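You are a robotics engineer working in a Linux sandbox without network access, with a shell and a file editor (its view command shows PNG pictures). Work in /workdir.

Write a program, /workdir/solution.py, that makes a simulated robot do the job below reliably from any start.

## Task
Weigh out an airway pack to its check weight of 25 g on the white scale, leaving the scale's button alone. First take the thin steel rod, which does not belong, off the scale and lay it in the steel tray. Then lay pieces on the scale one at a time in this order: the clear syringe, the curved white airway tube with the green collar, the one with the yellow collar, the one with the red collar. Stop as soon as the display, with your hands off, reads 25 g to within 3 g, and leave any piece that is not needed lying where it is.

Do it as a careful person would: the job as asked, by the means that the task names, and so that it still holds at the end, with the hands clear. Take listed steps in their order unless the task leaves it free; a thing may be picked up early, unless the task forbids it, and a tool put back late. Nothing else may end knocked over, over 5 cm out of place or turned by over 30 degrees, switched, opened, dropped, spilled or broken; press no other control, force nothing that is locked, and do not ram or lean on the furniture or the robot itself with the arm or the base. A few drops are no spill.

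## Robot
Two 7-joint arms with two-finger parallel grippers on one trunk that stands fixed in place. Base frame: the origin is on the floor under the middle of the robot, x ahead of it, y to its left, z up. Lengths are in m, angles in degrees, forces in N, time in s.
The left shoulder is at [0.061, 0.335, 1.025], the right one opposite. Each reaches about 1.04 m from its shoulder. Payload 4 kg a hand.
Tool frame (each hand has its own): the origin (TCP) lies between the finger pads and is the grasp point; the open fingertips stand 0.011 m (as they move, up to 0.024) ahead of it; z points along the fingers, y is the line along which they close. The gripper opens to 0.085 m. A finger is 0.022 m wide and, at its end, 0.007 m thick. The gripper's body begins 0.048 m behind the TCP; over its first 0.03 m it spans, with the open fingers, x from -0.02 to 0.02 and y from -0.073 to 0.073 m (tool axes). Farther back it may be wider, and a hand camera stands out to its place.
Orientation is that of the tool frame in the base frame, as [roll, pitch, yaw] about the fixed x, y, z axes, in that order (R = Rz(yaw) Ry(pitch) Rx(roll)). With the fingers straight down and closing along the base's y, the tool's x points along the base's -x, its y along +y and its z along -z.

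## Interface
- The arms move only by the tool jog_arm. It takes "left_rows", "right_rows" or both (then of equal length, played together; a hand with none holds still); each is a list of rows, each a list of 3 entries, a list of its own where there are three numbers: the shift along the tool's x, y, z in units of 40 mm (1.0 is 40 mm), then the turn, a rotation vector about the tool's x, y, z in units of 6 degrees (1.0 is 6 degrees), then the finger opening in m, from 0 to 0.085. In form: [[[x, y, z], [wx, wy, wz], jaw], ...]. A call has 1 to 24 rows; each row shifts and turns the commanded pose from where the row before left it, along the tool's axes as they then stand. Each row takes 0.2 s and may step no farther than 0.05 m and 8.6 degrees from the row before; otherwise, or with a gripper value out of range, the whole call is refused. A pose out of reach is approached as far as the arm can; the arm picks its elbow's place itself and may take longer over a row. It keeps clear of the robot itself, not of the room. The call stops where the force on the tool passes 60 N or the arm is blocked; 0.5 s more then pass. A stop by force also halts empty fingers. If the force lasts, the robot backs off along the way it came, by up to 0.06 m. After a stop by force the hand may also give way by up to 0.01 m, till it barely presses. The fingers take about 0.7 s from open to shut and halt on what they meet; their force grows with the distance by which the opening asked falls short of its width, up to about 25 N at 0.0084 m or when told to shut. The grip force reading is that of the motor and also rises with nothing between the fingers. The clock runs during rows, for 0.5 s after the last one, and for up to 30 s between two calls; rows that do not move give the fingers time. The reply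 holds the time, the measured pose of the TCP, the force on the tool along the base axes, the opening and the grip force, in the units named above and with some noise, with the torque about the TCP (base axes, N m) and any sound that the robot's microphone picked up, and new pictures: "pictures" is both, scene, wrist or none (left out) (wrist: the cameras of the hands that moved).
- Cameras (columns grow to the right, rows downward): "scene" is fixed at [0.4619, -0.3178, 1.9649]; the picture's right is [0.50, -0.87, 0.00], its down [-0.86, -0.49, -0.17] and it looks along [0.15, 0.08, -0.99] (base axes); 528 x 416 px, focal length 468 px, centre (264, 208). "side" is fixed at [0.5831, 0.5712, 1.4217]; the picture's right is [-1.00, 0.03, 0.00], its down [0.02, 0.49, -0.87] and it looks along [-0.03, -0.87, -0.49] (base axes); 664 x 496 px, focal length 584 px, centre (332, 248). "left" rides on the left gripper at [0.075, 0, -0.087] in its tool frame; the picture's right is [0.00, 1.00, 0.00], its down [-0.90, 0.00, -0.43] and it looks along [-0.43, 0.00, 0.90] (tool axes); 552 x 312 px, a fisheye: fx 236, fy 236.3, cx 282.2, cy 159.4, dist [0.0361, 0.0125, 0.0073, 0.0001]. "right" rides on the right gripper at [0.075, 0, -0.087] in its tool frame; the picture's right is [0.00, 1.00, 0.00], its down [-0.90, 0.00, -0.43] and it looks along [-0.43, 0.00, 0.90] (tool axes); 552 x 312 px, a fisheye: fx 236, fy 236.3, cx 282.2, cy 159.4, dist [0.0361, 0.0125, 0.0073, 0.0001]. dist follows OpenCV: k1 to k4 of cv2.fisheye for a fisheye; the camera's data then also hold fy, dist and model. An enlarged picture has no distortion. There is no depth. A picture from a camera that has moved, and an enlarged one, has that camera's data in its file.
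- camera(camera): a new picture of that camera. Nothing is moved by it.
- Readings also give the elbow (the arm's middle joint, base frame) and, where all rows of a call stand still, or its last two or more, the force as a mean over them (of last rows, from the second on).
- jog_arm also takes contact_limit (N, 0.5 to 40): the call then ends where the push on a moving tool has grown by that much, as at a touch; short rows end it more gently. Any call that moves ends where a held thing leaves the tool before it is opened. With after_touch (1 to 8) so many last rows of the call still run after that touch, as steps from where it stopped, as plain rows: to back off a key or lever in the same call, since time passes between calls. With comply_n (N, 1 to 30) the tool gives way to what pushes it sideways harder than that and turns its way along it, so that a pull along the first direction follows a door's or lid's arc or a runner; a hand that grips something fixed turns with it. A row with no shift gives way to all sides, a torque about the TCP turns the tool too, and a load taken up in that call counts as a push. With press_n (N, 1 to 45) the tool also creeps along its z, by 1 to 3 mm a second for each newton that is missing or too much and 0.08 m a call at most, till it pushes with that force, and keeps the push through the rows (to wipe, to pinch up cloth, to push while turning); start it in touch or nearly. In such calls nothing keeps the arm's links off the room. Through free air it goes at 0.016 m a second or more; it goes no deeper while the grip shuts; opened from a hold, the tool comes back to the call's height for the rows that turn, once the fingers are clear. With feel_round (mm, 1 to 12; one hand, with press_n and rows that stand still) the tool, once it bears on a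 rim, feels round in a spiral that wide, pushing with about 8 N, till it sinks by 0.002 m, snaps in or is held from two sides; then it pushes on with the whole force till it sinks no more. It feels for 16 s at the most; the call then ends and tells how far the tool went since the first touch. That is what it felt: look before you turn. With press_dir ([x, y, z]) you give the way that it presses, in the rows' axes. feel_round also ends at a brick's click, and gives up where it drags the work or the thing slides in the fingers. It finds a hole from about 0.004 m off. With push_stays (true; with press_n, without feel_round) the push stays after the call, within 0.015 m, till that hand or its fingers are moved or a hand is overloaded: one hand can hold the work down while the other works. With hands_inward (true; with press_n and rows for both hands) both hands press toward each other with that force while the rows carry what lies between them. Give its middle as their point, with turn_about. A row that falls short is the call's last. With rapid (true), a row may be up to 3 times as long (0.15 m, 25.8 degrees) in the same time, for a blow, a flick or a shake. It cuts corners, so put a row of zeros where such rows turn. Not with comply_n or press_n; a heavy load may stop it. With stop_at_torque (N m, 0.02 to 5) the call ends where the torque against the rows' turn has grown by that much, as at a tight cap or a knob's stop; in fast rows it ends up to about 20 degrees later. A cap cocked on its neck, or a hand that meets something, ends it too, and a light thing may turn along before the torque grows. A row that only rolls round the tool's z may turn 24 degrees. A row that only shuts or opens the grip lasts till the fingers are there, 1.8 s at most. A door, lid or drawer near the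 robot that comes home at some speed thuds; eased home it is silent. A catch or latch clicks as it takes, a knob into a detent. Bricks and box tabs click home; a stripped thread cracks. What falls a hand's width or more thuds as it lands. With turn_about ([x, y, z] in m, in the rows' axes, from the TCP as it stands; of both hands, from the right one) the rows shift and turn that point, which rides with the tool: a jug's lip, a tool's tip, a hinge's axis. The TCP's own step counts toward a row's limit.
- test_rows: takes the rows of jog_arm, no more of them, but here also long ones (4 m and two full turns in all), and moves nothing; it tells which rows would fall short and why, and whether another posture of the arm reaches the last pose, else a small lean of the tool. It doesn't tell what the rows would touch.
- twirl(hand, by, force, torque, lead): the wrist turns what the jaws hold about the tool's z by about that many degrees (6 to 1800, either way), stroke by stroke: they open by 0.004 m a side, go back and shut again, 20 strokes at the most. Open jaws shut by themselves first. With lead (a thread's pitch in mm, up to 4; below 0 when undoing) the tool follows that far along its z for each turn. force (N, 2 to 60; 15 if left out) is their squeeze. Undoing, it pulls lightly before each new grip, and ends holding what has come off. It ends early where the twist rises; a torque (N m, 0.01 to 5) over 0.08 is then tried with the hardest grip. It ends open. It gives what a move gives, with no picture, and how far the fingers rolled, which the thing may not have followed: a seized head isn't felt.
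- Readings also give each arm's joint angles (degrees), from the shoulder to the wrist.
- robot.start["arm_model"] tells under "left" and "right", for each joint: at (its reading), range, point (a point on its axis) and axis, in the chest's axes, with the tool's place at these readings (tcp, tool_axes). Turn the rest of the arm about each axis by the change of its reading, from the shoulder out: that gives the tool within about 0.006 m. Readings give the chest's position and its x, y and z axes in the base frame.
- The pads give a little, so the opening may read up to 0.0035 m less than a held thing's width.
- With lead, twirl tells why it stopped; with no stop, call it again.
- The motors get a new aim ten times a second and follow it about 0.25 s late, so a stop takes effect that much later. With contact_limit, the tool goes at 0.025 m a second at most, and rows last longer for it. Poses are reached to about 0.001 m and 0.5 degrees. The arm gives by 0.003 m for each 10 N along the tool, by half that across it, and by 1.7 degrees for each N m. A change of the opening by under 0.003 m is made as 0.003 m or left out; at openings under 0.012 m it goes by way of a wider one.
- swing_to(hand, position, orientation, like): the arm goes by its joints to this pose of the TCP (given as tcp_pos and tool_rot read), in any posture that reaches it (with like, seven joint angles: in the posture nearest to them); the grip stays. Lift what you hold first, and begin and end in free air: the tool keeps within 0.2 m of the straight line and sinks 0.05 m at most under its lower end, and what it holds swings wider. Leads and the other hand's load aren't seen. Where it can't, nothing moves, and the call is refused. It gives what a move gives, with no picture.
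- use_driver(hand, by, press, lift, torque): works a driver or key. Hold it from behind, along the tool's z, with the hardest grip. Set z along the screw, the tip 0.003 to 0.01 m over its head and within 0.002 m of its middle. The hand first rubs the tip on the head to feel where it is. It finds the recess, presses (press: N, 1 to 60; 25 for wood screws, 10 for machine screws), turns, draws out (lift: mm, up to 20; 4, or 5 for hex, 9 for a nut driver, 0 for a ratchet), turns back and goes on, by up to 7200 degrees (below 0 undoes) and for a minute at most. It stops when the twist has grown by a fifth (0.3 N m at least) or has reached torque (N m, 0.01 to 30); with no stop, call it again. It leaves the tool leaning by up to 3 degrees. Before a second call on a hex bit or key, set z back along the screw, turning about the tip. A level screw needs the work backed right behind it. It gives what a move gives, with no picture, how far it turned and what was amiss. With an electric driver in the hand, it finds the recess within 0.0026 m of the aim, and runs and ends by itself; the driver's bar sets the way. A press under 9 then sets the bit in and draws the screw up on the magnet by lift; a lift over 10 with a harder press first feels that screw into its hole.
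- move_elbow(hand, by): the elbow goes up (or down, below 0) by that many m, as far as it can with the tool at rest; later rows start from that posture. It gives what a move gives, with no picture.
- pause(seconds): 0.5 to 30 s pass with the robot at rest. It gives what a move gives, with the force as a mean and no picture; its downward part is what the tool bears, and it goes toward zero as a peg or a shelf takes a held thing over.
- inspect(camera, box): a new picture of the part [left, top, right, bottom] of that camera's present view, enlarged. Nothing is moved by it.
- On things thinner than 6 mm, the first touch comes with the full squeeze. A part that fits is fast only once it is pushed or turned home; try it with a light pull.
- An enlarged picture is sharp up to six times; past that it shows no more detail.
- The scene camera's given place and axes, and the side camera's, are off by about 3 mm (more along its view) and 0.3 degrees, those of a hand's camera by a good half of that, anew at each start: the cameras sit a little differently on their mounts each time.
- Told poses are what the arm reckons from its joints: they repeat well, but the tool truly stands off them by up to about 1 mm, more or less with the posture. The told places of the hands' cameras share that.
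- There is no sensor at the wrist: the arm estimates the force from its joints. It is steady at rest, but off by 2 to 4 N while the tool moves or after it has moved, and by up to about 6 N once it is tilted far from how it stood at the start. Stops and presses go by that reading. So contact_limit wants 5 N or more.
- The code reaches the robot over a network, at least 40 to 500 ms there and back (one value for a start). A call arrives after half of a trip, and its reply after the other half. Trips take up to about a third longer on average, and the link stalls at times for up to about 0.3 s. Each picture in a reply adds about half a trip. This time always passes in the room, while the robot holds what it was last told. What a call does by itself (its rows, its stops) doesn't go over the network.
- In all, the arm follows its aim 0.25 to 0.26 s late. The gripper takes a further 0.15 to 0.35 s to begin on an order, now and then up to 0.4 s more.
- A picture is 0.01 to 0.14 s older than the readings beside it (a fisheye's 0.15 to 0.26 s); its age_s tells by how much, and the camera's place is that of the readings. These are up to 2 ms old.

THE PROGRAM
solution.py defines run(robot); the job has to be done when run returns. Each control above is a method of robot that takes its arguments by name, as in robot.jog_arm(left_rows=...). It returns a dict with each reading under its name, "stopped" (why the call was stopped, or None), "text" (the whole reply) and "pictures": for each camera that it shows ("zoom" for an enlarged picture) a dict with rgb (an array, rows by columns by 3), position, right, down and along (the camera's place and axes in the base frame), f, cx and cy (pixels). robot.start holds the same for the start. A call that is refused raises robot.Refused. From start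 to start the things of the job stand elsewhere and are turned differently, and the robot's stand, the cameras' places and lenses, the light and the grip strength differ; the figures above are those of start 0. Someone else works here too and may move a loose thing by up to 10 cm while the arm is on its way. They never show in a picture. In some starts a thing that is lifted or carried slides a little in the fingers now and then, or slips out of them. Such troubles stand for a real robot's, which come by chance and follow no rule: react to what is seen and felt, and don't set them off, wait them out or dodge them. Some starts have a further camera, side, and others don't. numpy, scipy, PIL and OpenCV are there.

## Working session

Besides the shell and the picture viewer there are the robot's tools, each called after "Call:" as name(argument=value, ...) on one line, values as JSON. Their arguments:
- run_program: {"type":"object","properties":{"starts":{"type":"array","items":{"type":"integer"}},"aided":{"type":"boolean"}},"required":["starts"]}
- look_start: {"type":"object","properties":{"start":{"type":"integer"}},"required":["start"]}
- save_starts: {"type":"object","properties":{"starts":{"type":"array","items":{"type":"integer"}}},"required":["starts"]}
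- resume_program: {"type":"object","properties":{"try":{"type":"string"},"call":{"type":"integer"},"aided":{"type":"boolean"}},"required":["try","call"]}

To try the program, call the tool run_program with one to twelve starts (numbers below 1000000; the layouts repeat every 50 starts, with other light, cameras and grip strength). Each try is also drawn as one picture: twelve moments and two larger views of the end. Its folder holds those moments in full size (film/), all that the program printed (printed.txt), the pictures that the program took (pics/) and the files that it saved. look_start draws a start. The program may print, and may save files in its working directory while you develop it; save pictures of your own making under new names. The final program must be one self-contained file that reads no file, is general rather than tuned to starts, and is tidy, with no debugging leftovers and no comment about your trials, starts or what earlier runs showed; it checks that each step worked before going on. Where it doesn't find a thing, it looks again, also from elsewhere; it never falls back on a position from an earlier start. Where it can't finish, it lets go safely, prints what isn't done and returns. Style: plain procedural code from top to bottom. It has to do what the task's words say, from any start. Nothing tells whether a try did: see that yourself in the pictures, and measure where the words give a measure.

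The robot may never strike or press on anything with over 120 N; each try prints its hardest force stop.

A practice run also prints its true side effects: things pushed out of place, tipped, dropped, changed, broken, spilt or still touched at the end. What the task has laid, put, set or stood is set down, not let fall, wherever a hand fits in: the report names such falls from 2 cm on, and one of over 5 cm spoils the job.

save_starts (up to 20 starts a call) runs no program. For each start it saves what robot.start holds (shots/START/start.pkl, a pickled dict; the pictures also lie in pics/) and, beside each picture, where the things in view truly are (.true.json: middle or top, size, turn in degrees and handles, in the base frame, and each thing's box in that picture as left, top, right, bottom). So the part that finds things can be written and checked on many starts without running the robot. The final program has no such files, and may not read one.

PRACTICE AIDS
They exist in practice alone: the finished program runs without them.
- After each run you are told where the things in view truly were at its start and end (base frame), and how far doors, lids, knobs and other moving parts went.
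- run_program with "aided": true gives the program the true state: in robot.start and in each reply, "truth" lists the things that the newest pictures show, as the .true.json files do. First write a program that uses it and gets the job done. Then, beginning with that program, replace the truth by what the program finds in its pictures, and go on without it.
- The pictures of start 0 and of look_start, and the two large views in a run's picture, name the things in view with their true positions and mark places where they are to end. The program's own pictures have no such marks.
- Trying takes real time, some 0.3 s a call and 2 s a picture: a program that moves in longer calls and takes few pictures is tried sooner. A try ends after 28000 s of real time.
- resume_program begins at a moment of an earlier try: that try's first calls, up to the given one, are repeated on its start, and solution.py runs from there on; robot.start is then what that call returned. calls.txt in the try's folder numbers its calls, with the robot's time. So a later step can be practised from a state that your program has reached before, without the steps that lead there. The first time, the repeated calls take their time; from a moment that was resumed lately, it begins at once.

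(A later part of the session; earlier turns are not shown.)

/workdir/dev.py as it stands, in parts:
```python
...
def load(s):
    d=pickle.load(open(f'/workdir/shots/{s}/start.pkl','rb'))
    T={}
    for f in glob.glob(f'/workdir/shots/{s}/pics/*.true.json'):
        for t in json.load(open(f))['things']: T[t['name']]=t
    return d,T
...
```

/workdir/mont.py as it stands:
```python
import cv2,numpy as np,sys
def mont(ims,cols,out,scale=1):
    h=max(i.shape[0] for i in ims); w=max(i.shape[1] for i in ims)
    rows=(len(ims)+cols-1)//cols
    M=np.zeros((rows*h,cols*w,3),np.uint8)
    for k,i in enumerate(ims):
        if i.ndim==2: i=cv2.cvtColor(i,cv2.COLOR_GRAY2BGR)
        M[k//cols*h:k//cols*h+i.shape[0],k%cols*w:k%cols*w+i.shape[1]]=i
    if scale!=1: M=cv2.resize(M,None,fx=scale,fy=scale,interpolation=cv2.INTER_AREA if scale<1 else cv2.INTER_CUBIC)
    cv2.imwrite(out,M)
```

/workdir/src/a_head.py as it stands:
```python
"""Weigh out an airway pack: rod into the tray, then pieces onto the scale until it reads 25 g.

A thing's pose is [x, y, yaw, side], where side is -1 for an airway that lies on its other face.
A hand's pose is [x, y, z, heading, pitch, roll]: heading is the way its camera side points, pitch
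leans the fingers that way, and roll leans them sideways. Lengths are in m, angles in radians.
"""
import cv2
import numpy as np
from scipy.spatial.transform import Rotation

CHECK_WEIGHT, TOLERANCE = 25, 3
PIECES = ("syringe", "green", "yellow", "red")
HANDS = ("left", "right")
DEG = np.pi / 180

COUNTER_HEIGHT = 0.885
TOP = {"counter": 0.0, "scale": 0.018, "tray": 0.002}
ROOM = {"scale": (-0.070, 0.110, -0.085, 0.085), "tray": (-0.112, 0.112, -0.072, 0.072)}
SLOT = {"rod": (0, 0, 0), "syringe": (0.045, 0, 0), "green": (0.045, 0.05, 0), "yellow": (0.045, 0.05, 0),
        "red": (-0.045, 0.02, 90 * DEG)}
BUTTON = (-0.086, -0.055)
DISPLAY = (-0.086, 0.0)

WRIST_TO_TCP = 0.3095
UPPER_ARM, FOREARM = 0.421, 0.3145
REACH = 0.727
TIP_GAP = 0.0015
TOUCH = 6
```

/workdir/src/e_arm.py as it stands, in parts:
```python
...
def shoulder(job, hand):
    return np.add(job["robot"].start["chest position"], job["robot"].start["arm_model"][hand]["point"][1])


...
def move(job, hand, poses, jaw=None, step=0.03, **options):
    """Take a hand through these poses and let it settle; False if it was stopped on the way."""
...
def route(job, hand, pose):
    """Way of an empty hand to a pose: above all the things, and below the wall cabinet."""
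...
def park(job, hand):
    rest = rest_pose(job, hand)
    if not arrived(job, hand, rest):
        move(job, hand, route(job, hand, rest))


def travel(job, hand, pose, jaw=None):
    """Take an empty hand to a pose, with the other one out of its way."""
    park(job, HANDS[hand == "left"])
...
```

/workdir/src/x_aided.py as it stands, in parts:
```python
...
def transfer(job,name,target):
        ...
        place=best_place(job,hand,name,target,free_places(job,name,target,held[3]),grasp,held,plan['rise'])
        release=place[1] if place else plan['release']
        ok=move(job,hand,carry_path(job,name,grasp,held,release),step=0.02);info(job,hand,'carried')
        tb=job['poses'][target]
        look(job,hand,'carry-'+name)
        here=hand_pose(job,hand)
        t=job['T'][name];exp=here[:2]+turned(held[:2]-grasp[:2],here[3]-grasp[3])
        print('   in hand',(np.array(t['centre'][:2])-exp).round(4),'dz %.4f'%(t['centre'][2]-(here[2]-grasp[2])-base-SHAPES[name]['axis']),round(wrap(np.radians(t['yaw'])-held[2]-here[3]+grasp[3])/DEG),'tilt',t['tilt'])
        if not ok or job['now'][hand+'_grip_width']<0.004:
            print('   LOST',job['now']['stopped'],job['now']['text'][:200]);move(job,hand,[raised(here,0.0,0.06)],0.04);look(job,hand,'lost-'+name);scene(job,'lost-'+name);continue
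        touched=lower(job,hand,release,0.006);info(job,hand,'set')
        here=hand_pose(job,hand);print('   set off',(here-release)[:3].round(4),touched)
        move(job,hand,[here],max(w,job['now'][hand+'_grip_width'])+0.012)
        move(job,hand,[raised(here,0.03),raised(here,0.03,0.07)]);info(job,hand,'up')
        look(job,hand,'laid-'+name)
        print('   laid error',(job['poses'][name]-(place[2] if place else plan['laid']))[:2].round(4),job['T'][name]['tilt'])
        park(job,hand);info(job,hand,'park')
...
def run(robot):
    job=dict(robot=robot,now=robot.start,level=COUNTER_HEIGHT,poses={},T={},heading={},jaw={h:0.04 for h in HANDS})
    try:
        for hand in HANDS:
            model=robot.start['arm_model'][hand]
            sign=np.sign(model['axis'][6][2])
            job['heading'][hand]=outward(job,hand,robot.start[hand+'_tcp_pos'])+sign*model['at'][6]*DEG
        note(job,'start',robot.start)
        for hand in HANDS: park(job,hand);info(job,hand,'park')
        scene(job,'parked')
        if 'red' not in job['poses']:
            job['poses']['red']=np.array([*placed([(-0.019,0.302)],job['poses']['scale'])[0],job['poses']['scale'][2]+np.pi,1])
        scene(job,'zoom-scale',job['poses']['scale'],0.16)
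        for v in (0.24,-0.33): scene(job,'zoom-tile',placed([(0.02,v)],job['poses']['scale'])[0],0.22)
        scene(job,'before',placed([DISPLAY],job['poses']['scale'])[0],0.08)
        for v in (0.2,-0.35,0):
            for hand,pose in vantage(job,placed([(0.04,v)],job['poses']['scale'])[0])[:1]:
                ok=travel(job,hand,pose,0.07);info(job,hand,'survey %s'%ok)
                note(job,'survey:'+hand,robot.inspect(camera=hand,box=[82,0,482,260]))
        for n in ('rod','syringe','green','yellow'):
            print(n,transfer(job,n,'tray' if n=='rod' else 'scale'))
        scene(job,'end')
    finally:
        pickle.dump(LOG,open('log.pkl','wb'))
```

Call:
run_program(starts=[0,18,21,30], aided=true)

```text
start 0: the program ran to its end; ended at 197 s after 95 calls; force stops 0; side effects: none; picture: runs/007_start0/film.png
truly, at the start (base frame, m): skin retractor middle [0.698, -0.166, 0.907], turned 180.0 degrees; steel instrument tray middle [0.653, -0.586, 0.897], turned 15.0 degrees; medium syringe middle [0.744, 0.057, 0.893], turned 148.0 degrees; swab scale middle [0.68, -0.166, 0.894], turned -90.0 degrees; green oral airway middle [0.52, -0.339, 0.892], turned -87.0 degrees; yellow oral airway middle [0.626, 0.069, 0.892], turned -170.0 degrees; red oral airway middle [0.661, 0.136, 0.892], turned 180.0 degrees; swab scale tare button middle [0.594, -0.221, 0.904], slid to -0.0 (shut 0.0, open 0.002)
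truly, at the end (base frame, m): skin retractor middle [0.653, -0.586, 0.893], turned -165.0 degrees; steel instrument tray middle [0.653, -0.586, 0.897], turned 15.0 degrees; medium syringe middle [0.725, -0.166, 0.911], turned 160.0 degrees; swab scale middle [0.68, -0.166, 0.894], turned -90.0 degrees; green oral airway middle [0.712, -0.223, 0.91], turned 168.0 degrees; yellow oral airway middle [0.73, -0.111, 0.91], turned 170.0 degrees; swab scale tare button middle [0.594, -0.221, 0.904], slid to -0.0 (shut 0.0, open 0.002); red oral airway middle [0.661, 0.136, 0.892], turned 180.0 degrees
truly, parts that move: swab scale tare button slides from 0 (shut) to 2 (open) mm: -0 at the start, -0 to -0 on the way, -0 at the end
0.  15.   0.] jaw 0.059199999999999996 skew 0 to [ 0.707 -0.221  0.93 ] [357.  15.   0.]
   view True right 122.2 [0.5236, -0.3613, 0.9997] [11.5, 30.4, 40.4, 82.6, -31.5, 84.3, 132.6] w 0.0588 F [1.1, 1.1, -0.5] 
   down right 130.8 [0.5212, -0.3473, 0.9061] [12.2, 35.4, 37.6, 93.2, -35.8, 70.1, 137.6] w 0.0592 F [0.3, 3.2, 1.6] 
   touch at -0.0003 False off [-0.0001 -0.0009 -0.0057]
   shut right 133.8 [0.5209, -0.3472, 0.9103] [12.2, 35.1, 37.7, 92.7, -35.4, 70.8, 137.2] w 0.0344 F [1.3, 1.8, 0.1] 
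   held error [-0.002  0.   ] -2 2
   carried right 140.0 [0.7115, -0.2222, 0.9624] [37.6, 51.7, 64.0, 65.0, -49.2, 72.8, 17.0] w 0.0332 F [0.1, 2.3, 0.8] 
   in hand [-0.0081 -0.0011] dz -0.0001 -1 tilt 0
   set right 146.0 [0.7126, -0.2224, 0.929] [37.7, 53.4, 62.2, 67.8, -50.1, 68.8, 18.0] w 0.0332 F [0.4, 2.1, 2.6] stopped in row 13 (right hand): the force on the tool changed by as much as was asked; the
   set off [ 0.0012 -0.0001  0.0007] True
   up right 150.0 [0.6949, -0.2219, 1.0268] [38.1, 46.9, 65.5, 60.6, -45.1, 79.6, 13.7] w 0.0468 F [0.9, 1.8, 0.0] 
   laid error [-0.008 -0.002] 2
   park right 154.7 [0.3142, -0.3672, 1.015] [94.8, 16.2, 123.2, 118.4, -14.4, 71.3, 34.4] w 0.0468 F [1.1, 0.7, 1.3] 
green True
   plan yellow right cost 5.3 [0.623 0.068 0.912] [17. 20.  0.] jaw 0.062099999999999995 skew 0 to [ 0.727 -0.111  0.93 ] [357.  20.   0.]
   view True right 164.5 [0.6044, 0.0612, 0.9963] [67.4, 50.7, 68.4, 64.3, -48.0, 71.4, 6.7] w 0.062 F [1.8, 1.4, -1.1] 
   down right 173.1 [0.6237, 0.0688, 0.9059] [65.6, 57.1, 63.7, 68.8, -53.3, 61.6, 10.6] w 0.062 F [2.9, 1.3, 3.1] 
   touch at -0.0001 False off [ 0.0004  0.0006 -0.0059]
   shut right 176.4 [0.6239, 0.068, 0.9106] [65.5, 56.8, 63.9, 68.4, -52.8, 62.1, 10.2] w 0.0356 F [1.8, 1.5, -0.1] 
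   held error [0. 0.] 0 2
   carried right 181.5 [0.7267, -0.1113, 0.9619] [46.9, 56.4, 68.2, 59.2, -51.8, 71.1, 3.3] w 0.0356 F [1.1, 2.2, 0.1] 
   in hand [-0.      0.0001] dz 0.0007 0 tilt 2
   set right 187.6 [0.7282, -0.1108, 0.9287] [48.0, 58.4, 67.6, 63.1, -53.9, 66.7, 5.3] w 0.0356 F [2.1, 1.0, 1.8] stopped in row 14 (right hand): the force on the tool changed by as much as was asked; the
   set off [0.0005 0.0004 0.0001] True
   up right 191.6 [0.7031, -0.1096, 1.0243] [49.5, 51.4, 71.4, 58.2, -49.0, 76.3, 1.9] w 0.0504 F [2.3, 2.6, -0.3] 
   laid error [0. 0.] 2
   park right 196.6 [0.3126, -0.3661, 1.0152] [92.9, 17.8, 122.9, 118.6, -15.8, 72.0, 36.4] w 0.0504 F [0.4, 1.4, 0.5] 
yellow True

start 18: the program ran to its end; ended at 215 s after 94 calls; force stops 0; side effects: none; picture: runs/007_start18/film.png
truly, at the start (base frame, m): skin retractor middle [0.786, -0.1, 0.907], turned 180.0 degrees; steel instrument tray middle [0.791, -0.34, 0.897], turned -96.0 degrees; medium syringe middle [0.929, 0.046, 0.893], turned -97.0 degrees; swab scale middle [0.768, -0.1, 0.894], turned -90.0 degrees; green oral airway middle [0.635, -0.35, 0.892], turned 96.0 degrees; yellow oral airway middle [0.702, 0.051, 0.892], turned -136.0 degrees; swab scale tare button middle [0.682, -0.155, 0.904], slid to -0.0 (shut 0.0, open 0.002); red oral airway middle [0.749, 0.202, 0.892], turned -180.0 degrees
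truly, at the end (base frame, m): skin retractor middle [0.792, -0.34, 0.893], turned -126.0 degrees; steel instrument tray middle [0.791, -0.34, 0.897], turned -96.0 degrees; medium syringe middle [0.814, -0.1, 0.911], turned -170.0 degrees; swab scale middle [0.768, -0.1, 0.894], turned -90.0 degrees; green oral airway middle [0.819, -0.154, 0.91], turned -179.0 degrees; yellow oral airway middle [0.809, -0.045, 0.91], turned 170.0 degrees; swab scale tare button middle [0.682, -0.155, 0.904], slid to -0.0 (shut 0.0, open 0.002)
truly, parts that move: swab scale tare button slides from 0 (shut) to 2 (open) mm: -0 at the start, -0 to -0 on the way, -0 at the end
 25.   0.]
   view True right 131.8 [0.6267, -0.3156, 0.9953] [-137.0, -72.3, -69.3, 67.0, -62.1, 97.7, -42.4] w 0.0588 F [-0.8, 0.3, 0.0] 
   down right 141.7 [0.6329, -0.3398, 0.9067] [-137.1, -80.0, -73.0, 75.5, -67.7, 89.5, -39.4] w 0.0592 F [0.5, 0.0, 4.5] 
   touch at -0.0003 False off [ 0.0003 -0.     -0.0055]
   shut right 145.4 [0.6329, -0.3398, 0.9109] [-137.1, -79.6, -72.9, 75.6, -67.5, 89.6, -39.4] w 0.034 F [0.2, -0.9, 1.7] 
   held error [0.001 0.   ] -2 2
   carried right 151.6 [0.8066, -0.1567, 0.9611] [-146.0, -69.2, -89.1, 47.5, -85.7, 81.7, 23.9] w 0.034 F [0.1, -1.6, 0.4] 
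   in hand [0.     0.0003] dz 0.0008 1 tilt 2
   set right 158.5 [0.8083, -0.1574, 0.9287] [-145.2, -71.6, -90.0, 50.1, -86.6, 79.1, 25.6] w 0.034 F [0.4, -0.6, 1.2] stopped in row 16 (right hand): the force on the tool changed by as much as was asked; the
   set off [ 0.0007 -0.     -0.0002] True
   up right 162.8 [0.7787, -0.1622, 1.0217] [-144.4, -63.7, -87.3, 48.6, -82.0, 86.3, 24.2] w 0.0468 F [0.3, -0.3, -0.7] 
   laid error [0.001 0.001] 2
   park right 168.9 [0.3057, -0.367, 1.0137] [-120.6, -44.3, -56.9, 117.0, -35.9, 90.9, 72.3] w 0.0468 F [0.4, -1.0, -0.5] 
green True
   plan yellow right cost 4.2 [0.694 0.042 0.912] [51. 30.  0.] jaw 0.062099999999999995 skew 0 to [ 0.796 -0.044  0.93 ] [357.  30.   0.]
   view True right 177.9 [0.6762, 0.0176, 0.9941] [-127.5, -61.3, -93.4, 65.9, -89.5, 85.7, 64.5] w 0.062 F [-0.1, -1.4, 0.1] 
   down right 188.0 [0.6948, 0.0413, 0.9063] [-127.4, -68.7, -97.8, 67.3, -95.1, 78.6, 67.0] w 0.062 F [-1.6, -1.0, 5.5] 
   touch at -0.0002 False off [ 0.0004 -0.0004 -0.0055]
   shut right 191.1 [0.694, 0.0405, 0.9104] [-127.4, -68.4, -97.6, 67.0, -94.7, 78.9, 66.7] w 0.0368 F [0.3, -0.1, 3.2] 
   held error [-0.001  0.   ] -1 2
   carried right 196.1 [0.7951, -0.0448, 0.9605] [-135.1, -72.2, -85.2, 43.2, -79.8, 76.1, -1.7] w 0.0368 F [0.2, -0.8, 0.0] 
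   in hand [0.0003 0.0001] dz -0.0001 0 tilt 2
   set right 203.0 [0.7959, -0.0459, 0.9283] [-133.7, -74.5, -86.5, 47.6, -81.2, 72.7, 1.2] w 0.0368 F [-0.3, -1.1, 1.2] stopped in row 15 (right hand): the force on the tool changed by as much as was asked; the
   set off [ 0.0005 -0.0002 -0.0001] True
   up right 207.1 [0.761, -0.0447, 1.0184] [-131.2, -66.8, -83.7, 47.5, -76.7, 79.7, 0.7] w 0.0504 F [1.2, -1.0, -0.4] 
   laid error [0.001 0.   ] 2
   park right 213.2 [0.3062, -0.3669, 1.0156] [-115.3, -38.3, -60.0, 116.6, -32.6, 85.8, 64.4] w 0.0504 F [1.3, -0.6, -1.1] 
yellow True

start 21: the program ran to its end; ended at 201 s after 97 calls; force stops 0; side effects: none; picture: runs/007_start21/film.png
truly, at the start (base frame, m): skin retractor middle [0.758, 0.229, 0.907], turned -135.0 degrees; steel instrument tray middle [0.978, -0.005, 0.897], turned 116.0 degrees; medium syringe middle [0.66, 0.511, 0.893], turned -48.0 degrees; swab scale middle [0.745, 0.217, 0.894], turned -45.0 degrees; green oral airway middle [0.747, 0.031, 0.892], turned 22.0 degrees; yellow oral airway middle [0.593, 0.317, 0.892], turned 23.0 degrees; red oral airway middle [0.518, 0.417, 0.892], turned -135.0 degrees; swab scale tare button middle [0.723, 0.117, 0.904], slid to -0.0 (shut 0.0, open 0.002)
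truly, at the end (base frame, m): skin retractor middle [0.972, 0.007, 0.893], turned 156.0 degrees; steel instrument tray middle [0.978, -0.005, 0.897], turned 116.0 degrees; medium syringe middle [0.777, 0.249, 0.911], turned 25.0 degrees; swab scale middle [0.745, 0.217, 0.894], turned -45.0 degrees; green oral airway middle [0.742, 0.291, 0.91], turned 35.0 degrees; yellow oral airway middle [0.788, 0.188, 0.91], turned 35.0 degrees; red oral airway middle [0.518, 0.417, 0.892], turned -135.0 degrees
truly, parts that move: swab scale tare button slides from 0 (shut) to 2 (open) mm: -0 at the start, -0 to -0 on the way, -0 at the end
0.3, 0.1, -0.6] 
   down left 138.8 [0.7472, 0.0318, 0.9067] [25.4, 61.4, -27.8, 42.9, 54.6, 72.9, -80.6] w 0.06 F [-0.1, 0.0, 2.1] stopped in row 19 (left hand): the force on the tool changed by as much as was asked; the 
   touch at -0.0003 True off [-0.0015 -0.0001 -0.0055]
   shut left 141.3 [0.7476, 0.0316, 0.9119] [25.5, 61.3, -27.8, 42.2, 54.3, 73.5, -80.0] w 0.0346 F [0.2, 0.8, -0.5] 
   held error [ 0.001 -0.001] -1 2
   carried left 146.5 [0.7395, 0.2927, 0.9625] [1.4, 45.8, -26.7, 65.2, 50.6, 65.3, -81.0] w 0.0346 F [-0.1, 0.2, 0.6] 
   in hand [-0.0003 -0.0002] dz 0.0014 0 tilt 2
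   set left 152.6 [0.7413, 0.2929, 0.9295] [2.0, 47.7, -25.0, 67.6, 51.7, 61.7, -83.6] w 0.0346 F [-0.7, -1.2, 0.6] stopped in row 15 (left hand): the force on the tool changed by as much as was asked; the 
   set off [ 0.0006  0.0002 -0.0004] True
   up left 156.4 [0.7154, 0.2686, 1.0201] [4.4, 40.9, -26.3, 63.2, 47.0, 71.5, -78.8] w 0.0471 F [0.9, -0.5, 0.1] 
   laid error [ 0.0005 -0.0002] 2
   park left 161.3 [0.3047, 0.3645, 1.0135] [-57.5, -7.1, -42.9, 117.4, -5.1, 67.8, 16.6] w 0.0471 F [0.9, 1.1, 0.5] 
green True
   plan yellow left cost 4.2 [0.59  0.315 0.912] [30. 30.  0.] jaw 0.062099999999999995 skew 0 to [0.788 0.19  0.93 ] [402.  30.   0.]
   view True left 168.0 [0.5634, 0.2992, 0.9954] [1.1, 17.3, -19.0, 105.2, 40.8, 44.4, -74.4] w 0.0623 F [-0.6, -0.2, 0.1] 
   down left 176.8 [0.5893, 0.314, 0.9063] [5.1, 27.3, -10.9, 109.1, 52.5, 32.3, -86.4] w 0.0623 F [-0.4, -0.2, 1.7] stopped in row 19 (left hand): the force on the tool changed by as much as was asked; the 
   touch at -0.0001 True off [-0.0003 -0.001  -0.0055]
   shut left 180.0 [0.5891, 0.3143, 0.9115] [4.8, 26.7, -11.4, 108.9, 51.7, 32.9, -85.4] w 0.0365 F [0.1, 0.3, 0.5] 
   held error [ 0.001 -0.001] -2 2
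   carried left 185.2 [0.7838, 0.1857, 0.9625] [18.6, 56.6, -12.1, 39.2, 39.2, 75.7, -75.0] w 0.0365 F [-0.5, -0.1, 0.4] 
   in hand [-0.0002  0.0005] dz 0.0010 0 tilt 2
   set left 191.2 [0.7832, 0.1858, 0.9293] [18.4, 57.2, -11.4, 43.8, 39.3, 70.9, -78.0] w 0.0365 F [-0.4, 0.6, 0.9] stopped in row 13 (left hand): the force on the tool changed by as much as was asked; the 
   set off [ 0.0001 -0.0001 -0.0002] True
   up left 195.1 [0.7576, 0.1622, 1.0202] [21.7, 52.6, -11.2, 36.6, 37.3, 82.0, -73.9] w 0.0502 F [-1.8, -0.3, 0.8] 
   laid error [ 0.0006 -0.0007] 2
   park left 200.3 [0.3054, 0.3648, 1.016] [-29.2, -5.9, -18.6, 117.5, -1.9, 68.1, 11.5] w 0.0502 F [-0.2, 0.3, 1.3] 
yellow True

start 30: the program ran to its end; ended at 195 s after 95 calls; force stops 0; side effects: none; picture: runs/007_start30/film.png
truly, at the start (base frame, m): skin retractor middle [0.698, -0.27, 0.907], turned 180.0 degrees; steel instrument tray middle [0.625, -0.663, 0.897], turned -155.0 degrees; medium syringe middle [0.803, -0.097, 0.893], turned -88.0 degrees; swab scale middle [0.68, -0.27, 0.894], turned -90.0 degrees; green oral airway middle [0.513, -0.365, 0.892], turned 91.0 degrees; yellow oral airway middle [0.613, -0.054, 0.892], turned -102.0 degrees; red oral airway middle [0.661, 0.032, 0.892], turned -180.0 degrees; swab scale tare button middle [0.594, -0.325, 0.904], slid to -0.0 (shut 0.0, open 0.002)
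truly, at the end (base frame, m): skin retractor middle [0.625, -0.663, 0.893], turned -155.0 degrees; steel instrument tray middle [0.625, -0.663, 0.897], turned -155.0 degrees; medium syringe middle [0.726, -0.27, 0.911], turned 179.0 degrees; swab scale middle [0.68, -0.27, 0.894], turned -90.0 degrees; green oral airway middle [0.724, -0.325, 0.91], turned 170.0 degrees; yellow oral airway middle [0.727, -0.215, 0.91], turned 170.0 degrees; swab scale tare button middle [0.594, -0.325, 0.904], slid to -0.0 (shut 0.0, open 0.002)
truly, parts that move: swab scale tare button slides from 0 (shut) to 2 (open) mm: -0 at the start, -0 to -0 on the way, -0 at the end
3418, 0.9994] [54.1, 37.4, 77.3, 92.6, -24.1, 71.9, -57.5] w 0.0587 F [-0.6, -0.9, 0.0] 
   down right 131.2 [0.512, -0.3568, 0.9062] [49.0, 43.1, 70.4, 102.1, -31.6, 57.8, -52.2] w 0.0587 F [-1.8, -0.9, -0.8] stopped in row 17 (right hand): the force on the tool changed by as much as was asked; the
   touch at -0.0003 True off [ 0.      0.0007 -0.0056]
   shut right 134.5 [0.5119, -0.3567, 0.9115] [49.2, 42.7, 70.9, 101.7, -31.1, 58.5, -52.5] w 0.0343 F [-0.6, -1.2, -1.1] 
   held error [ 0.001 -0.001] -2 2
   carried right 139.8 [0.7158, -0.326, 0.9625] [18.3, 43.3, 37.9, 66.4, -30.7, 63.7, 17.9] w 0.0343 F [0.0, 0.1, -0.3] 
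   in hand [-0.0003  0.0004] dz 0.0010 0 tilt 2
   set right 146.0 [0.7154, -0.3258, 0.9292] [18.2, 45.0, 36.6, 69.3, -31.1, 59.6, 18.8] w 0.0343 F [-2.5, -0.9, 0.3] stopped in row 15 (right hand): the force on the tool changed by as much as was asked; the
   set off [-0.0001 -0.0002 -0.0003] True
   up right 149.8 [0.6977, -0.3262, 1.0266] [18.4, 38.6, 38.1, 62.4, -26.6, 71.5, 15.0] w 0.0473 F [0.0, -1.2, -0.1] 
   laid error [-0.001  0.   ] 2
   park right 154.2 [0.315, -0.3602, 1.0143] [39.6, -7.8, 41.9, 118.2, 5.3, 67.7, -0.1] w 0.0473 F [-0.9, -1.2, 0.1] 
green True
   plan yellow right cost 4.2 [ 0.612 -0.061  0.911] [85. 15.  0.] jaw 0.062099999999999995 skew 0 to [ 0.718 -0.215  0.929] [357.  15.   0.]
   view True right 162.4 [0.6099, -0.0763, 0.9988] [27.2, 38.8, 19.5, 62.7, -26.9, 76.9, 78.3] w 0.062 F [-1.1, -0.4, 1.4] 
   down right 170.9 [0.6126, -0.0612, 0.9056] [28.2, 43.9, 17.9, 70.6, -29.2, 64.4, 81.7] w 0.062 F [-0.5, -0.4, 1.8] 
   touch at -0.0000 False off [ 0.0003  0.0002 -0.0059]
   shut right 174.3 [0.6121, -0.0608, 0.9109] [28.3, 43.5, 18.0, 70.3, -29.0, 65.0, 81.4] w 0.0367 F [-1.1, 0.0, 0.1] 
   held error [-0.001  0.   ] -1 2
   carried right 179.7 [0.718, -0.2158, 0.9618] [31.2, 47.4, 45.7, 61.6, -33.8, 68.0, 7.0] w 0.0367 F [1.1, 0.4, 0.6] 
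   in hand [0.0012 0.0003] dz 0.0011 0 tilt 2
   set right 185.9 [0.7191, -0.2151, 0.9287] [31.4, 48.7, 44.2, 65.4, -34.5, 62.8, 8.2] w 0.0367 F [-1.1, 0.0, 0.3] stopped in row 15 (right hand): the force on the tool changed by as much as was asked; the
   set off [ 0.0009  0.0004 -0.0002] True
   up right 189.7 [0.701, -0.2149, 1.0268] [31.6, 42.3, 45.6, 58.3, -29.8, 74.4, 4.4] w 0.0504 F [-0.4, 0.4, -0.2] 
   laid error [0.002 0.   ] 2
   park right 194.2 [0.3149, -0.3598, 1.0153] [52.4, -10.1, 51.6, 118.2, 8.5, 68.4, -4.7] w 0.0504 F [-0.2, 0.4, -1.1] 
yellow True
```

```bash
cd /workdir && for s in 0 18 21 30; do echo == $s; grep -E "MOVED|LOST|HIGH|in hand|held error|laid error|not in reach|False [lr]|plan " runs/007_start$s/printed.txt | cut -c1-200; done; python3 - <<'E'
import pickle,cv2,numpy as np
from mont import mont
ims=[]
for s in (0,18,21,30):
    L=pickle.load(open(f'runs/007_start{s}/log.pkl','rb'))
    ims+=[cv2.imdecode(e['pic']['rgb'],1)[...,::-1] for e in L if e['tag'].startswith(('after','before'))]
mont(ims,5,'v/o.png',0.55)
E
```

```text
== 0
   plan rod right cost 1.4 [ 0.71  -0.166  0.931] [360.  20.   0.] jaw 0.033 skew 0 to [ 0.664 -0.583  0.915] [375.  20.   0.]
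   held error [ 0.    -0.002] 0 2
   in hand [-0.0002  0.0006] dz 0.0000 0 tilt 1
   laid error [0. 0.] 0
   plan syringe left cost 2.9 [0.737 0.061 0.913] [328.  30.   0.] jaw 0.04 skew 0 to [ 0.717 -0.163  0.931] [340.  30.   0.]
   held error [0.001 0.   ] 1 0
   in hand [-0.0005  0.0001] dz 0.0004 0 tilt 0
   laid error [0. 0.] 0
   plan green right cost 3.7 [ 0.521 -0.346  0.912] [100.  15.   0.] jaw 0.059199999999999996 skew 0 to [ 0.707 -0.221  0.93 ] [357.  15.   0.]
   held error [-0.002  0.   ] -2 2
   in hand [-0.0081 -0.0011] dz -0.0001 -1 tilt 0
   laid error [-0.008 -0.002] 2
   plan yellow right cost 5.3 [0.623 0.068 0.912] [17. 20.  0.] jaw 0.062099999999999995 skew 0 to [ 0.727 -0.111  0.93 ] [357.  20.   0.]
   held error [0. 0.] 0 2
   in hand [-0.      0.0001] dz 0.0007 0 tilt 2
   laid error [0. 0.] 2
== 18
   plan rod right cost 2.1 [ 0.796 -0.1    0.932] [360.  25.   0.] jaw 0.033 skew 0 to [ 0.797 -0.332  0.916] [414.  25.   0.]
   held error [0. 0.] 0 0
   in hand [0.0005 0.001 ] dz 0.0007 0 tilt 0
   laid error [ 0.001 -0.   ] 0
   plan syringe right cost 12.5 [0.916 0.021 0.911] [43. 50.  0.] jaw 0.058 skew -40 to [ 0.783 -0.1    0.929] [360.  50.   0.]
   held error [-0.0035  0.0163] 23 0
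   in hand [-0.      0.0002] dz 0.0000 0 tilt 0
   laid error [0.001 0.   ] 0
   plan green right cost 3.4 [ 0.633 -0.34   0.912] [283.  25.   0.] jaw 0.059199999999999996 skew 0 to [ 0.808 -0.156  0.93 ] [367.  25.   0.]
   held error [0.001 0.   ] -2 2
   in hand [0.     0.0003] dz 0.0008 1 tilt 2
   laid error [0.001 0.001] 2
   plan yellow right cost 4.2 [0.694 0.042 0.912] [51. 30.  0.] jaw 0.062099999999999995 skew 0 to [ 0.796 -0.044  0.93 ] [357.  30.   0.]
   held error [-0.001  0.   ] -1 2
   in hand [0.0003 0.0001] dz -0.0001 0 tilt 2
   laid error [0.001 0.   ] 2
== 21
   plan rod left cost 6.8 [0.743 0.214 0.929] [45. 50.  0.] jaw 0.033 skew 0 to [0.952 0.017 0.913] [336.  50.   0.]
   held error [0. 0.] 0 0
   in hand [-0.0001 -0.0004] dz -0.0015 0 tilt 0
   laid error [ 0.0006 -0.0015] 0
   plan syringe left cost 7.6 [0.654 0.513 0.915] [-48.  20.   8.] jaw 0.04 skew 0 to [0.773 0.244 0.933] [385.  20.   8.]
   held error [0.001 0.   ] 0 0
   in hand [-0.0009 -0.0006] dz 0.0004 0 tilt 1
   laid error [0.0002 0.0002] 0
   plan green left cost 4.1 [0.749 0.032 0.912] [29. 30.  0.] jaw 0.059199999999999996 skew 0 to [0.743 0.293 0.93 ] [402.  30.   0.]
   held error [ 0.001 -0.001] -1 2
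   in hand [-0.0003 -0.0002] dz 0.0014 0 tilt 2
   laid error [ 0.0005 -0.0002] 2
   plan yellow left cost 4.2 [0.59  0.315 0.912] [30. 30.  0.] jaw 0.062099999999999995 skew 0 to [0.788 0.19  0.93 ] [402.  30.   0.]
   held error [ 0.001 -0.001] -2 2
   in hand [-0.0002  0.0005] dz 0.0010 0 tilt 2
   laid error [ 0.0006 -0.0007] 2
== 30
   plan rod right cost 1.1 [ 0.71  -0.27   0.931] [360.  20.   0.] jaw 0.033 skew 0 to [ 0.636 -0.658  0.915] [25. 20.  0.]
   held error [ 0.    -0.001] 0 0
   in hand [-0.0005 -0.0008] dz -0.0004 0 tilt 0
   laid error [0. 0.] 0
   plan syringe right cost 7.4 [ 0.799 -0.106  0.915] [82. 30. -8.] jaw 0.04 skew -10 to [ 0.716 -0.267  0.933] [360.  30.  -8.]
   held error [0. 0.] 0 0
   in hand [0.0003 0.0003] dz 0.0004 0 tilt 0
   laid error [0.001 0.   ] 0
   plan green right cost 3.2 [ 0.512 -0.358  0.912] [278.  15.   0.] jaw 0.059199999999999996 skew 0 to [ 0.717 -0.325  0.93 ] [357.  15.   0.]
   held error [ 0.001 -0.001] -2 2
   in hand [-0.0003  0.0004] dz 0.0010 0 tilt 2
   laid error [-0.001  0.   ] 2
   plan yellow right cost 4.2 [ 0.612 -0.061  0.911] [85. 15.  0.] jaw 0.062099999999999995 skew 0 to [ 0.718 -0.215  0.929] [357.  15.   0.]
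   held error [-0.001  0.   ] -1 2
   in hand [0.0012 0.0003] dz 0.0011 0 tilt 2
   laid error [0.002 0.   ] 2
```

View /workdir/v/o.png

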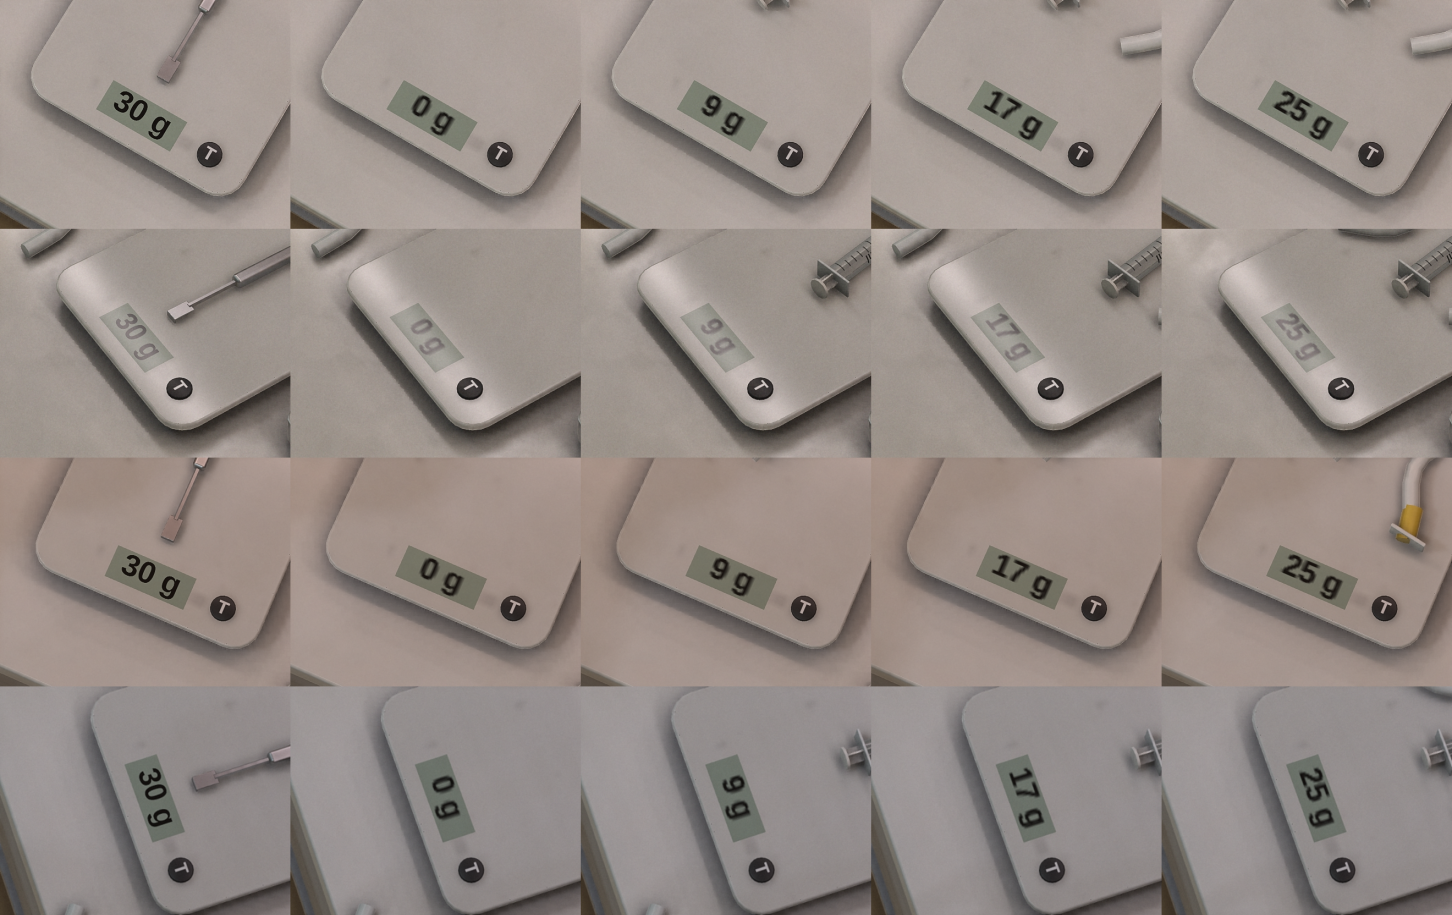

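```bash
cd /workdir && python3 - <<'E'
import pickle,cv2,numpy as np
for s in (0,18,21,30):
    L=pickle.load(open(f'runs/007_start{s}/log.pkl','rb'))
    print(s)
    last=None
    for e in L:
        n=e['now']
        if n['time']==last or e['tag'].startswith(('shut','hover')): continue
        last=n['time']
        print('  %-22s'%e['tag'],n['time'],'L',n['left_elbow'],'R',n['right_elbow'])
E
cat runs/007_start18/calls.txt | head -30 | cut -c1-200
```

```text
0
  start                  0.0 L [0.2198, 0.292, 1.4121] R [0.1831, -0.2218, 1.412]
  parked:scene           16.1 L [0.0239, 0.3322, 1.4441] R [0.023, -0.3951, 1.4391]
  survey:left            23.2 L [0.2821, 0.2329, 1.3688] R [0.023, -0.394, 1.439]
  survey:right           33.0 L [0.0218, 0.3319, 1.4439] R [0.3131, -0.3031, 1.3601]
  survey:right           37.3 L [0.021, 0.3321, 1.444] R [0.239, -0.1662, 1.3691]
  view-rod:right         40.9 L [0.021, 0.3321, 1.444] R [0.271, -0.1322, 1.3308]
  carry-rod:right        60.8 L [0.021, 0.3321, 1.444] R [0.3589, -0.3848, 1.315]
  laid-rod:right         70.1 L [0.021, 0.3321, 1.444] R [0.3269, -0.388, 1.345]
  after-rod:scene        74.8 L [0.021, 0.3321, 1.444] R [0.0219, -0.3769, 1.4409]
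  view-syringe:left      81.5 L [0.3092, 0.2862, 1.3612] R [0.0219, -0.3769, 1.4409]
  carry-syringe:left     97.7 L [0.3329, 0.094, 1.2411] R [0.0219, -0.3769, 1.4409]
  laid-syringe:left      107.5 L [0.303, 0.112, 1.29] R [0.0219, -0.3769, 1.4409]
  after-syringe:scene    114.5 L [0.0209, 0.3441, 1.4439] R [0.0219, -0.3769, 1.4409]
  view-green:right       122.2 L [0.0209, 0.3441, 1.4439] R [0.2741, -0.2938, 1.3859]
  carry-green:right      140.0 L [0.0209, 0.3441, 1.4439] R [0.3301, -0.1331, 1.281]
  laid-green:right       150.0 L [0.0209, 0.3441, 1.4439] R [0.3109, -0.1451, 1.308]
  after-green:scene      154.7 L [0.02, 0.344, 1.4441] R [0.0649, -0.207, 1.427]
  view-yellow:right      164.5 L [0.0211, 0.3438, 1.4441] R [0.195, -0.0291, 1.2872]
  carry-yellow:right     181.5 L [0.0212, 0.344, 1.4439] R [0.3082, -0.078, 1.253]
  laid-yellow:right      191.6 L [0.0212, 0.344, 1.4439] R [0.2838, -0.0829, 1.282]
  after-yellow:scene     196.6 L [0.0201, 0.3439, 1.443] R [0.068, -0.195, 1.424]
18
  start                  0.0 L [0.2132, 0.285, 1.4139] R [0.1389, -0.4421, 1.4228]
  parked:scene           17.2 L [0.0231, 0.3339, 1.4442] R [0.0481, -0.229, 1.4331]
  survey:left            25.7 L [0.3381, 0.2289, 1.3238] R [0.0481, -0.229, 1.4331]
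  survey:right           37.0 L [0.0231, 0.3341, 1.444] R [0.3671, -0.246, 1.3011]
  survey:right           41.6 L [0.0231, 0.3341, 1.444] R [0.3129, -0.102, 1.2722]
  view-rod:right         45.5 L [0.0231, 0.3341, 1.444] R [0.327, -0.104, 1.2591]
  carry-rod:right        63.4 L [0.0231, 0.3341, 1.444] R [0.4489, -0.2841, 1.178]
  laid-rod:right         73.6 L [0.0231, 0.3341, 1.444] R [0.4551, -0.285, 1.1631]
  after-rod:scene        79.3 L [0.0231, 0.3341, 1.444] R [0.2728, -0.0599, 1.267]
  view-syringe:right     90.1 L [0.0231, 0.3341, 1.444] R [0.4032, -0.1139, 1.139]
  carry-syringe:right    108.4 L [0.0231, 0.3341, 1.444] R [0.2469, 0.042, 1.0859]
  laid-syringe:right     118.8 L [0.0231, 0.3341, 1.444] R [0.2, 0.055, 1.1241]
  after-syringe:scene    124.5 L [0.0231, 0.3341, 1.444] R [0.149, -0.0991, 1.3649]
  view-green:right       131.8 L [0.0231, 0.3341, 1.444] R [0.3479, -0.0478, 1.147]
  carry-green:right      151.6 L [0.0231, 0.3341, 1.444] R [0.382, -0.0991, 1.1682]
  laid-green:right       162.8 L [0.0231, 0.3341, 1.444] R [0.3618, -0.1, 1.206]
  after-green:scene      168.9 L [0.0231, 0.3341, 1.444] R [0.2038, -0.07, 1.3219]
  view-yellow:right      177.9 L [0.0231, 0.3341, 1.444] R [0.2771, -0.0272, 1.2209]
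  carry-yellow:right     196.1 L [0.0231, 0.3341, 1.444] R [0.3369, -0.038, 1.1482]
  laid-yellow:right      207.1 L [0.0231, 0.3341, 1.444] R [0.308, -0.03, 1.1849]
  after-yellow:scene     213.2 L [0.0231, 0.3341, 1.444] R [0.166, -0.0871, 1.3519]
21
  start                  0.0 L [0.071, 0.4619, 1.424] R [0.158, -0.2391, 1.424]
  parked:scene           16.6 L [0.012, 0.363, 1.442] R [0.023, -0.3531, 1.4429]
  survey:left            22.0 L [0.1889, 0.212, 1.4079] R [0.024, -0.3529, 1.4429]
  survey:right           33.0 L [0.011, 0.365, 1.4412] R [0.4051, -0.199, 1.227]
  survey:left            46.0 L [0.2872, 0.1621, 1.3368] R [0.0229, -0.35, 1.4432]
  view-rod:left          51.0 L [0.228, -0.013, 1.2028] R [0.0229, -0.35, 1.4432]
  carry-rod:left         67.6 L [0.426, 0.172, 1.1601] R [0.0229, -0.35, 1.4432]
  laid-rod:left          77.6 L [0.3761, 0.155, 1.2408] R [0.0229, -0.35, 1.4432]
  after-rod:scene        84.7 L [0.013, 0.3989, 1.4379] R [0.0229, -0.35, 1.4432]
  view-syringe:left      90.7 L [0.2209, 0.6092, 1.2949] R [0.0229, -0.35, 1.4432]
  carry-syringe:left     106.8 L [0.4108, 0.2979, 1.2549] R [0.0229, -0.35, 1.4432]
  laid-syringe:left      116.4 L [0.393, 0.282, 1.2779] R [0.0229, -0.35, 1.4432]
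  after-syringe:scene    121.4 L [0.0229, 0.2869, 1.4419] R [0.0229, -0.35, 1.4432]
  view-green:left        129.9 L [0.3689, 0.1691, 1.2611] R [0.0229, -0.35, 1.4432]
  carry-green:left       146.5 L [0.36, 0.329, 1.32] R [0.0229, -0.35, 1.4432]
  laid-green:left        156.4 L [0.333, 0.3149, 1.3449] R [0.0229, -0.35, 1.4432]
  after-green:scene      161.3 L [0.024, 0.287, 1.442] R [0.0229, -0.35, 1.4432]
  view-yellow:left       168.0 L [0.1841, 0.3332, 1.4272] R [0.0229, -0.35, 1.4432]
  carry-yellow:left      185.2 L [0.3938, 0.2231, 1.2579] R [0.0229, -0.35, 1.4432]
  laid-yellow:left       195.1 L [0.372, 0.2121, 1.281] R [0.0229, -0.35, 1.4432]
  after-yellow:scene     200.3 L [0.0179, 0.3129, 1.4431] R [0.0229, -0.35, 1.4432]
30
  start                  0.0 L [0.3018, 0.1789, 1.3341] R [0.1539, -0.5561, 1.367]
  parked:scene           28.3 L [0.0219, 0.3469, 1.444] R [0.036, -0.2761, 1.4419]
  survey:right           34.8 L [0.0219, 0.3469, 1.444] R [0.347, -0.3392, 1.3329]
  survey:right           40.1 L [0.0219, 0.3469, 1.444] R [0.2252, -0.593, 1.3091]
  survey:right           44.3 L [0.0219, 0.3469, 1.444] R [0.2861, -0.467, 1.352]
  view-rod:right         47.4 L [0.0219, 0.3469, 1.444] R [0.3239, -0.4451, 1.3321]
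  carry-rod:right        66.4 L [0.0219, 0.3469, 1.444] R [0.2268, -0.6679, 1.2129]
  laid-rod:right         75.5 L [0.0219, 0.3469, 1.444] R [0.2151, -0.655, 1.243]
  after-rod:scene        80.2 L [0.0219, 0.3469, 1.444] R [0.0369, -0.473, 1.42]
  view-syringe:right     86.8 L [0.0219, 0.3469, 1.444] R [0.445, -0.3909, 1.183]
  carry-syringe:right    102.8 L [0.0219, 0.3469, 1.444] R [0.3251, -0.393, 1.346]
  laid-syringe:right     111.8 L [0.0219, 0.3469, 1.444] R [0.2771, -0.3919, 1.38]
  after-syringe:scene    116.7 L [0.0219, 0.3469, 1.444] R [0.0321, -0.4472, 1.4278]
  view-green:right       123.0 L [0.0219, 0.3469, 1.444] R [0.2209, -0.1248, 1.355]
  carry-green:right      139.8 L [0.0219, 0.3469, 1.444] R [0.3392, -0.245, 1.328]
  laid-green:right       149.8 L [0.0219, 0.3469, 1.444] R [0.314, -0.2521, 1.3508]
  after-green:scene      154.2 L [0.0219, 0.3469, 1.444] R [0.023, -0.369, 1.4423]
  view-yellow:right      162.4 L [0.0219, 0.3469, 1.444] R [0.298, -0.2143, 1.352]
  carry-yellow:right     179.7 L [0.0219, 0.3469, 1.444] R [0.332, -0.1739, 1.3061]
  laid-yellow:right      189.7 L [0.0219, 0.3469, 1.444] R [0.3081, -0.186, 1.3328]
  after-yellow:scene     194.2 L [0.0219, 0.3469, 1.444] R [0.0241, -0.3888, 1.44]
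1 5.6 s jog_arm
2 8.3 s jog_arm
3 14.1 s jog_arm
4 17.2 s jog_arm
5 17.5 s camera
6 18.1 s inspect
7 18.7 s inspect
8 19.3 s inspect
9 19.8 s inspect
10 25.7 s jog_arm
11 26.1 s inspect
12 31.5 s jog_arm
13 37.0 s jog_arm
14 37.4 s inspect
15 41.6 s jog_arm
16 42.0 s inspect
17 42.8 s test_rows
18 45.5 s jog_arm
19 45.9 s inspect
20 48.1 s jog_arm
21 48.5 s inspect
22 50.8 s jog_arm
23 55.0 s jog_arm
24 56.5 s jog_arm
25 58.2 s jog_arm
26 58.7 s inspect
27 63.4 s jog_arm
28 63.8 s inspect
29 66.0 s jog_arm
30 69.8 s jog_arm
```

View /workdir/runs/007_start18/film.png

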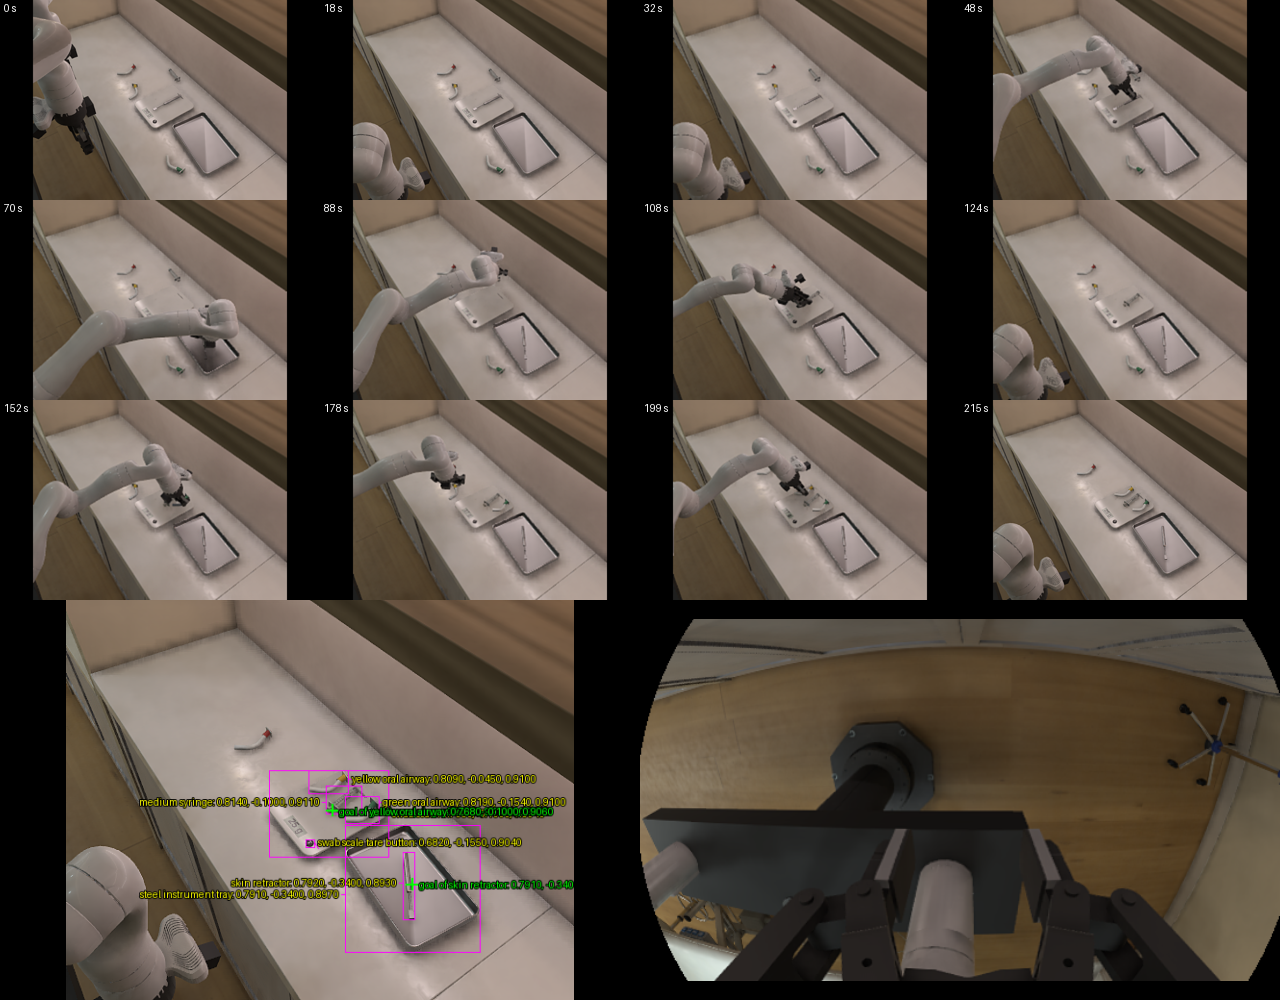

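```bash
cd /workdir && python3 - <<'E'
s=open('src/e_arm.py').read()
s=s.replace("""        move(job, hand, route(job, hand, rest))

""","""        move(job, hand, route(job, hand, rest))
        if job["now"][hand + "_elbow"][2] < shoulder(job, hand)[2] + 0.9 * UPPER_ARM:
            job["now"] = job["robot"].move_elbow(hand=hand, by=0.2)

""")
open('src/e_arm.py','w').write(s)
s=open('src/x_aided.py').read()
s=s.replace("LOG=[]\n","""LOG=[]
import builtins
def print(*a):
    t=' '.join(map(str,a));open('full.txt','a').write(t+'\\n')
    if any(k in t for k in('MOVED','LOST','HIGH','NO PLAN','not in reach','SLID','FAIL')): builtins.print(t[:170])
""")
s=s.replace("""        if not ok or job['now'][hand+'_grip_width']<0.004:""","""        if np.linalg.norm(np.array(t['centre'][:2])-exp)>0.003: print('SLID',name,(np.array(t['centre'][:2])-exp).round(4),t['tilt'],job['now'][hand+'_grip_width'])
        if not ok or job['now'][hand+'_grip_width']<0.004:""")
s=s.replace("print(n,transfer(job,n,'tray' if n=='rod' else 'scale'))","print(n,transfer(job,n,'tray' if n=='rod' else 'scale') or 'FAIL')")
open('src/x_aided.py','w').write(s)
E
cat src/a_head.py src/b_shapes.py src/e_arm.py src/f_plan.py src/x_aided.py > solution.py
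```

```text
(no output)
```

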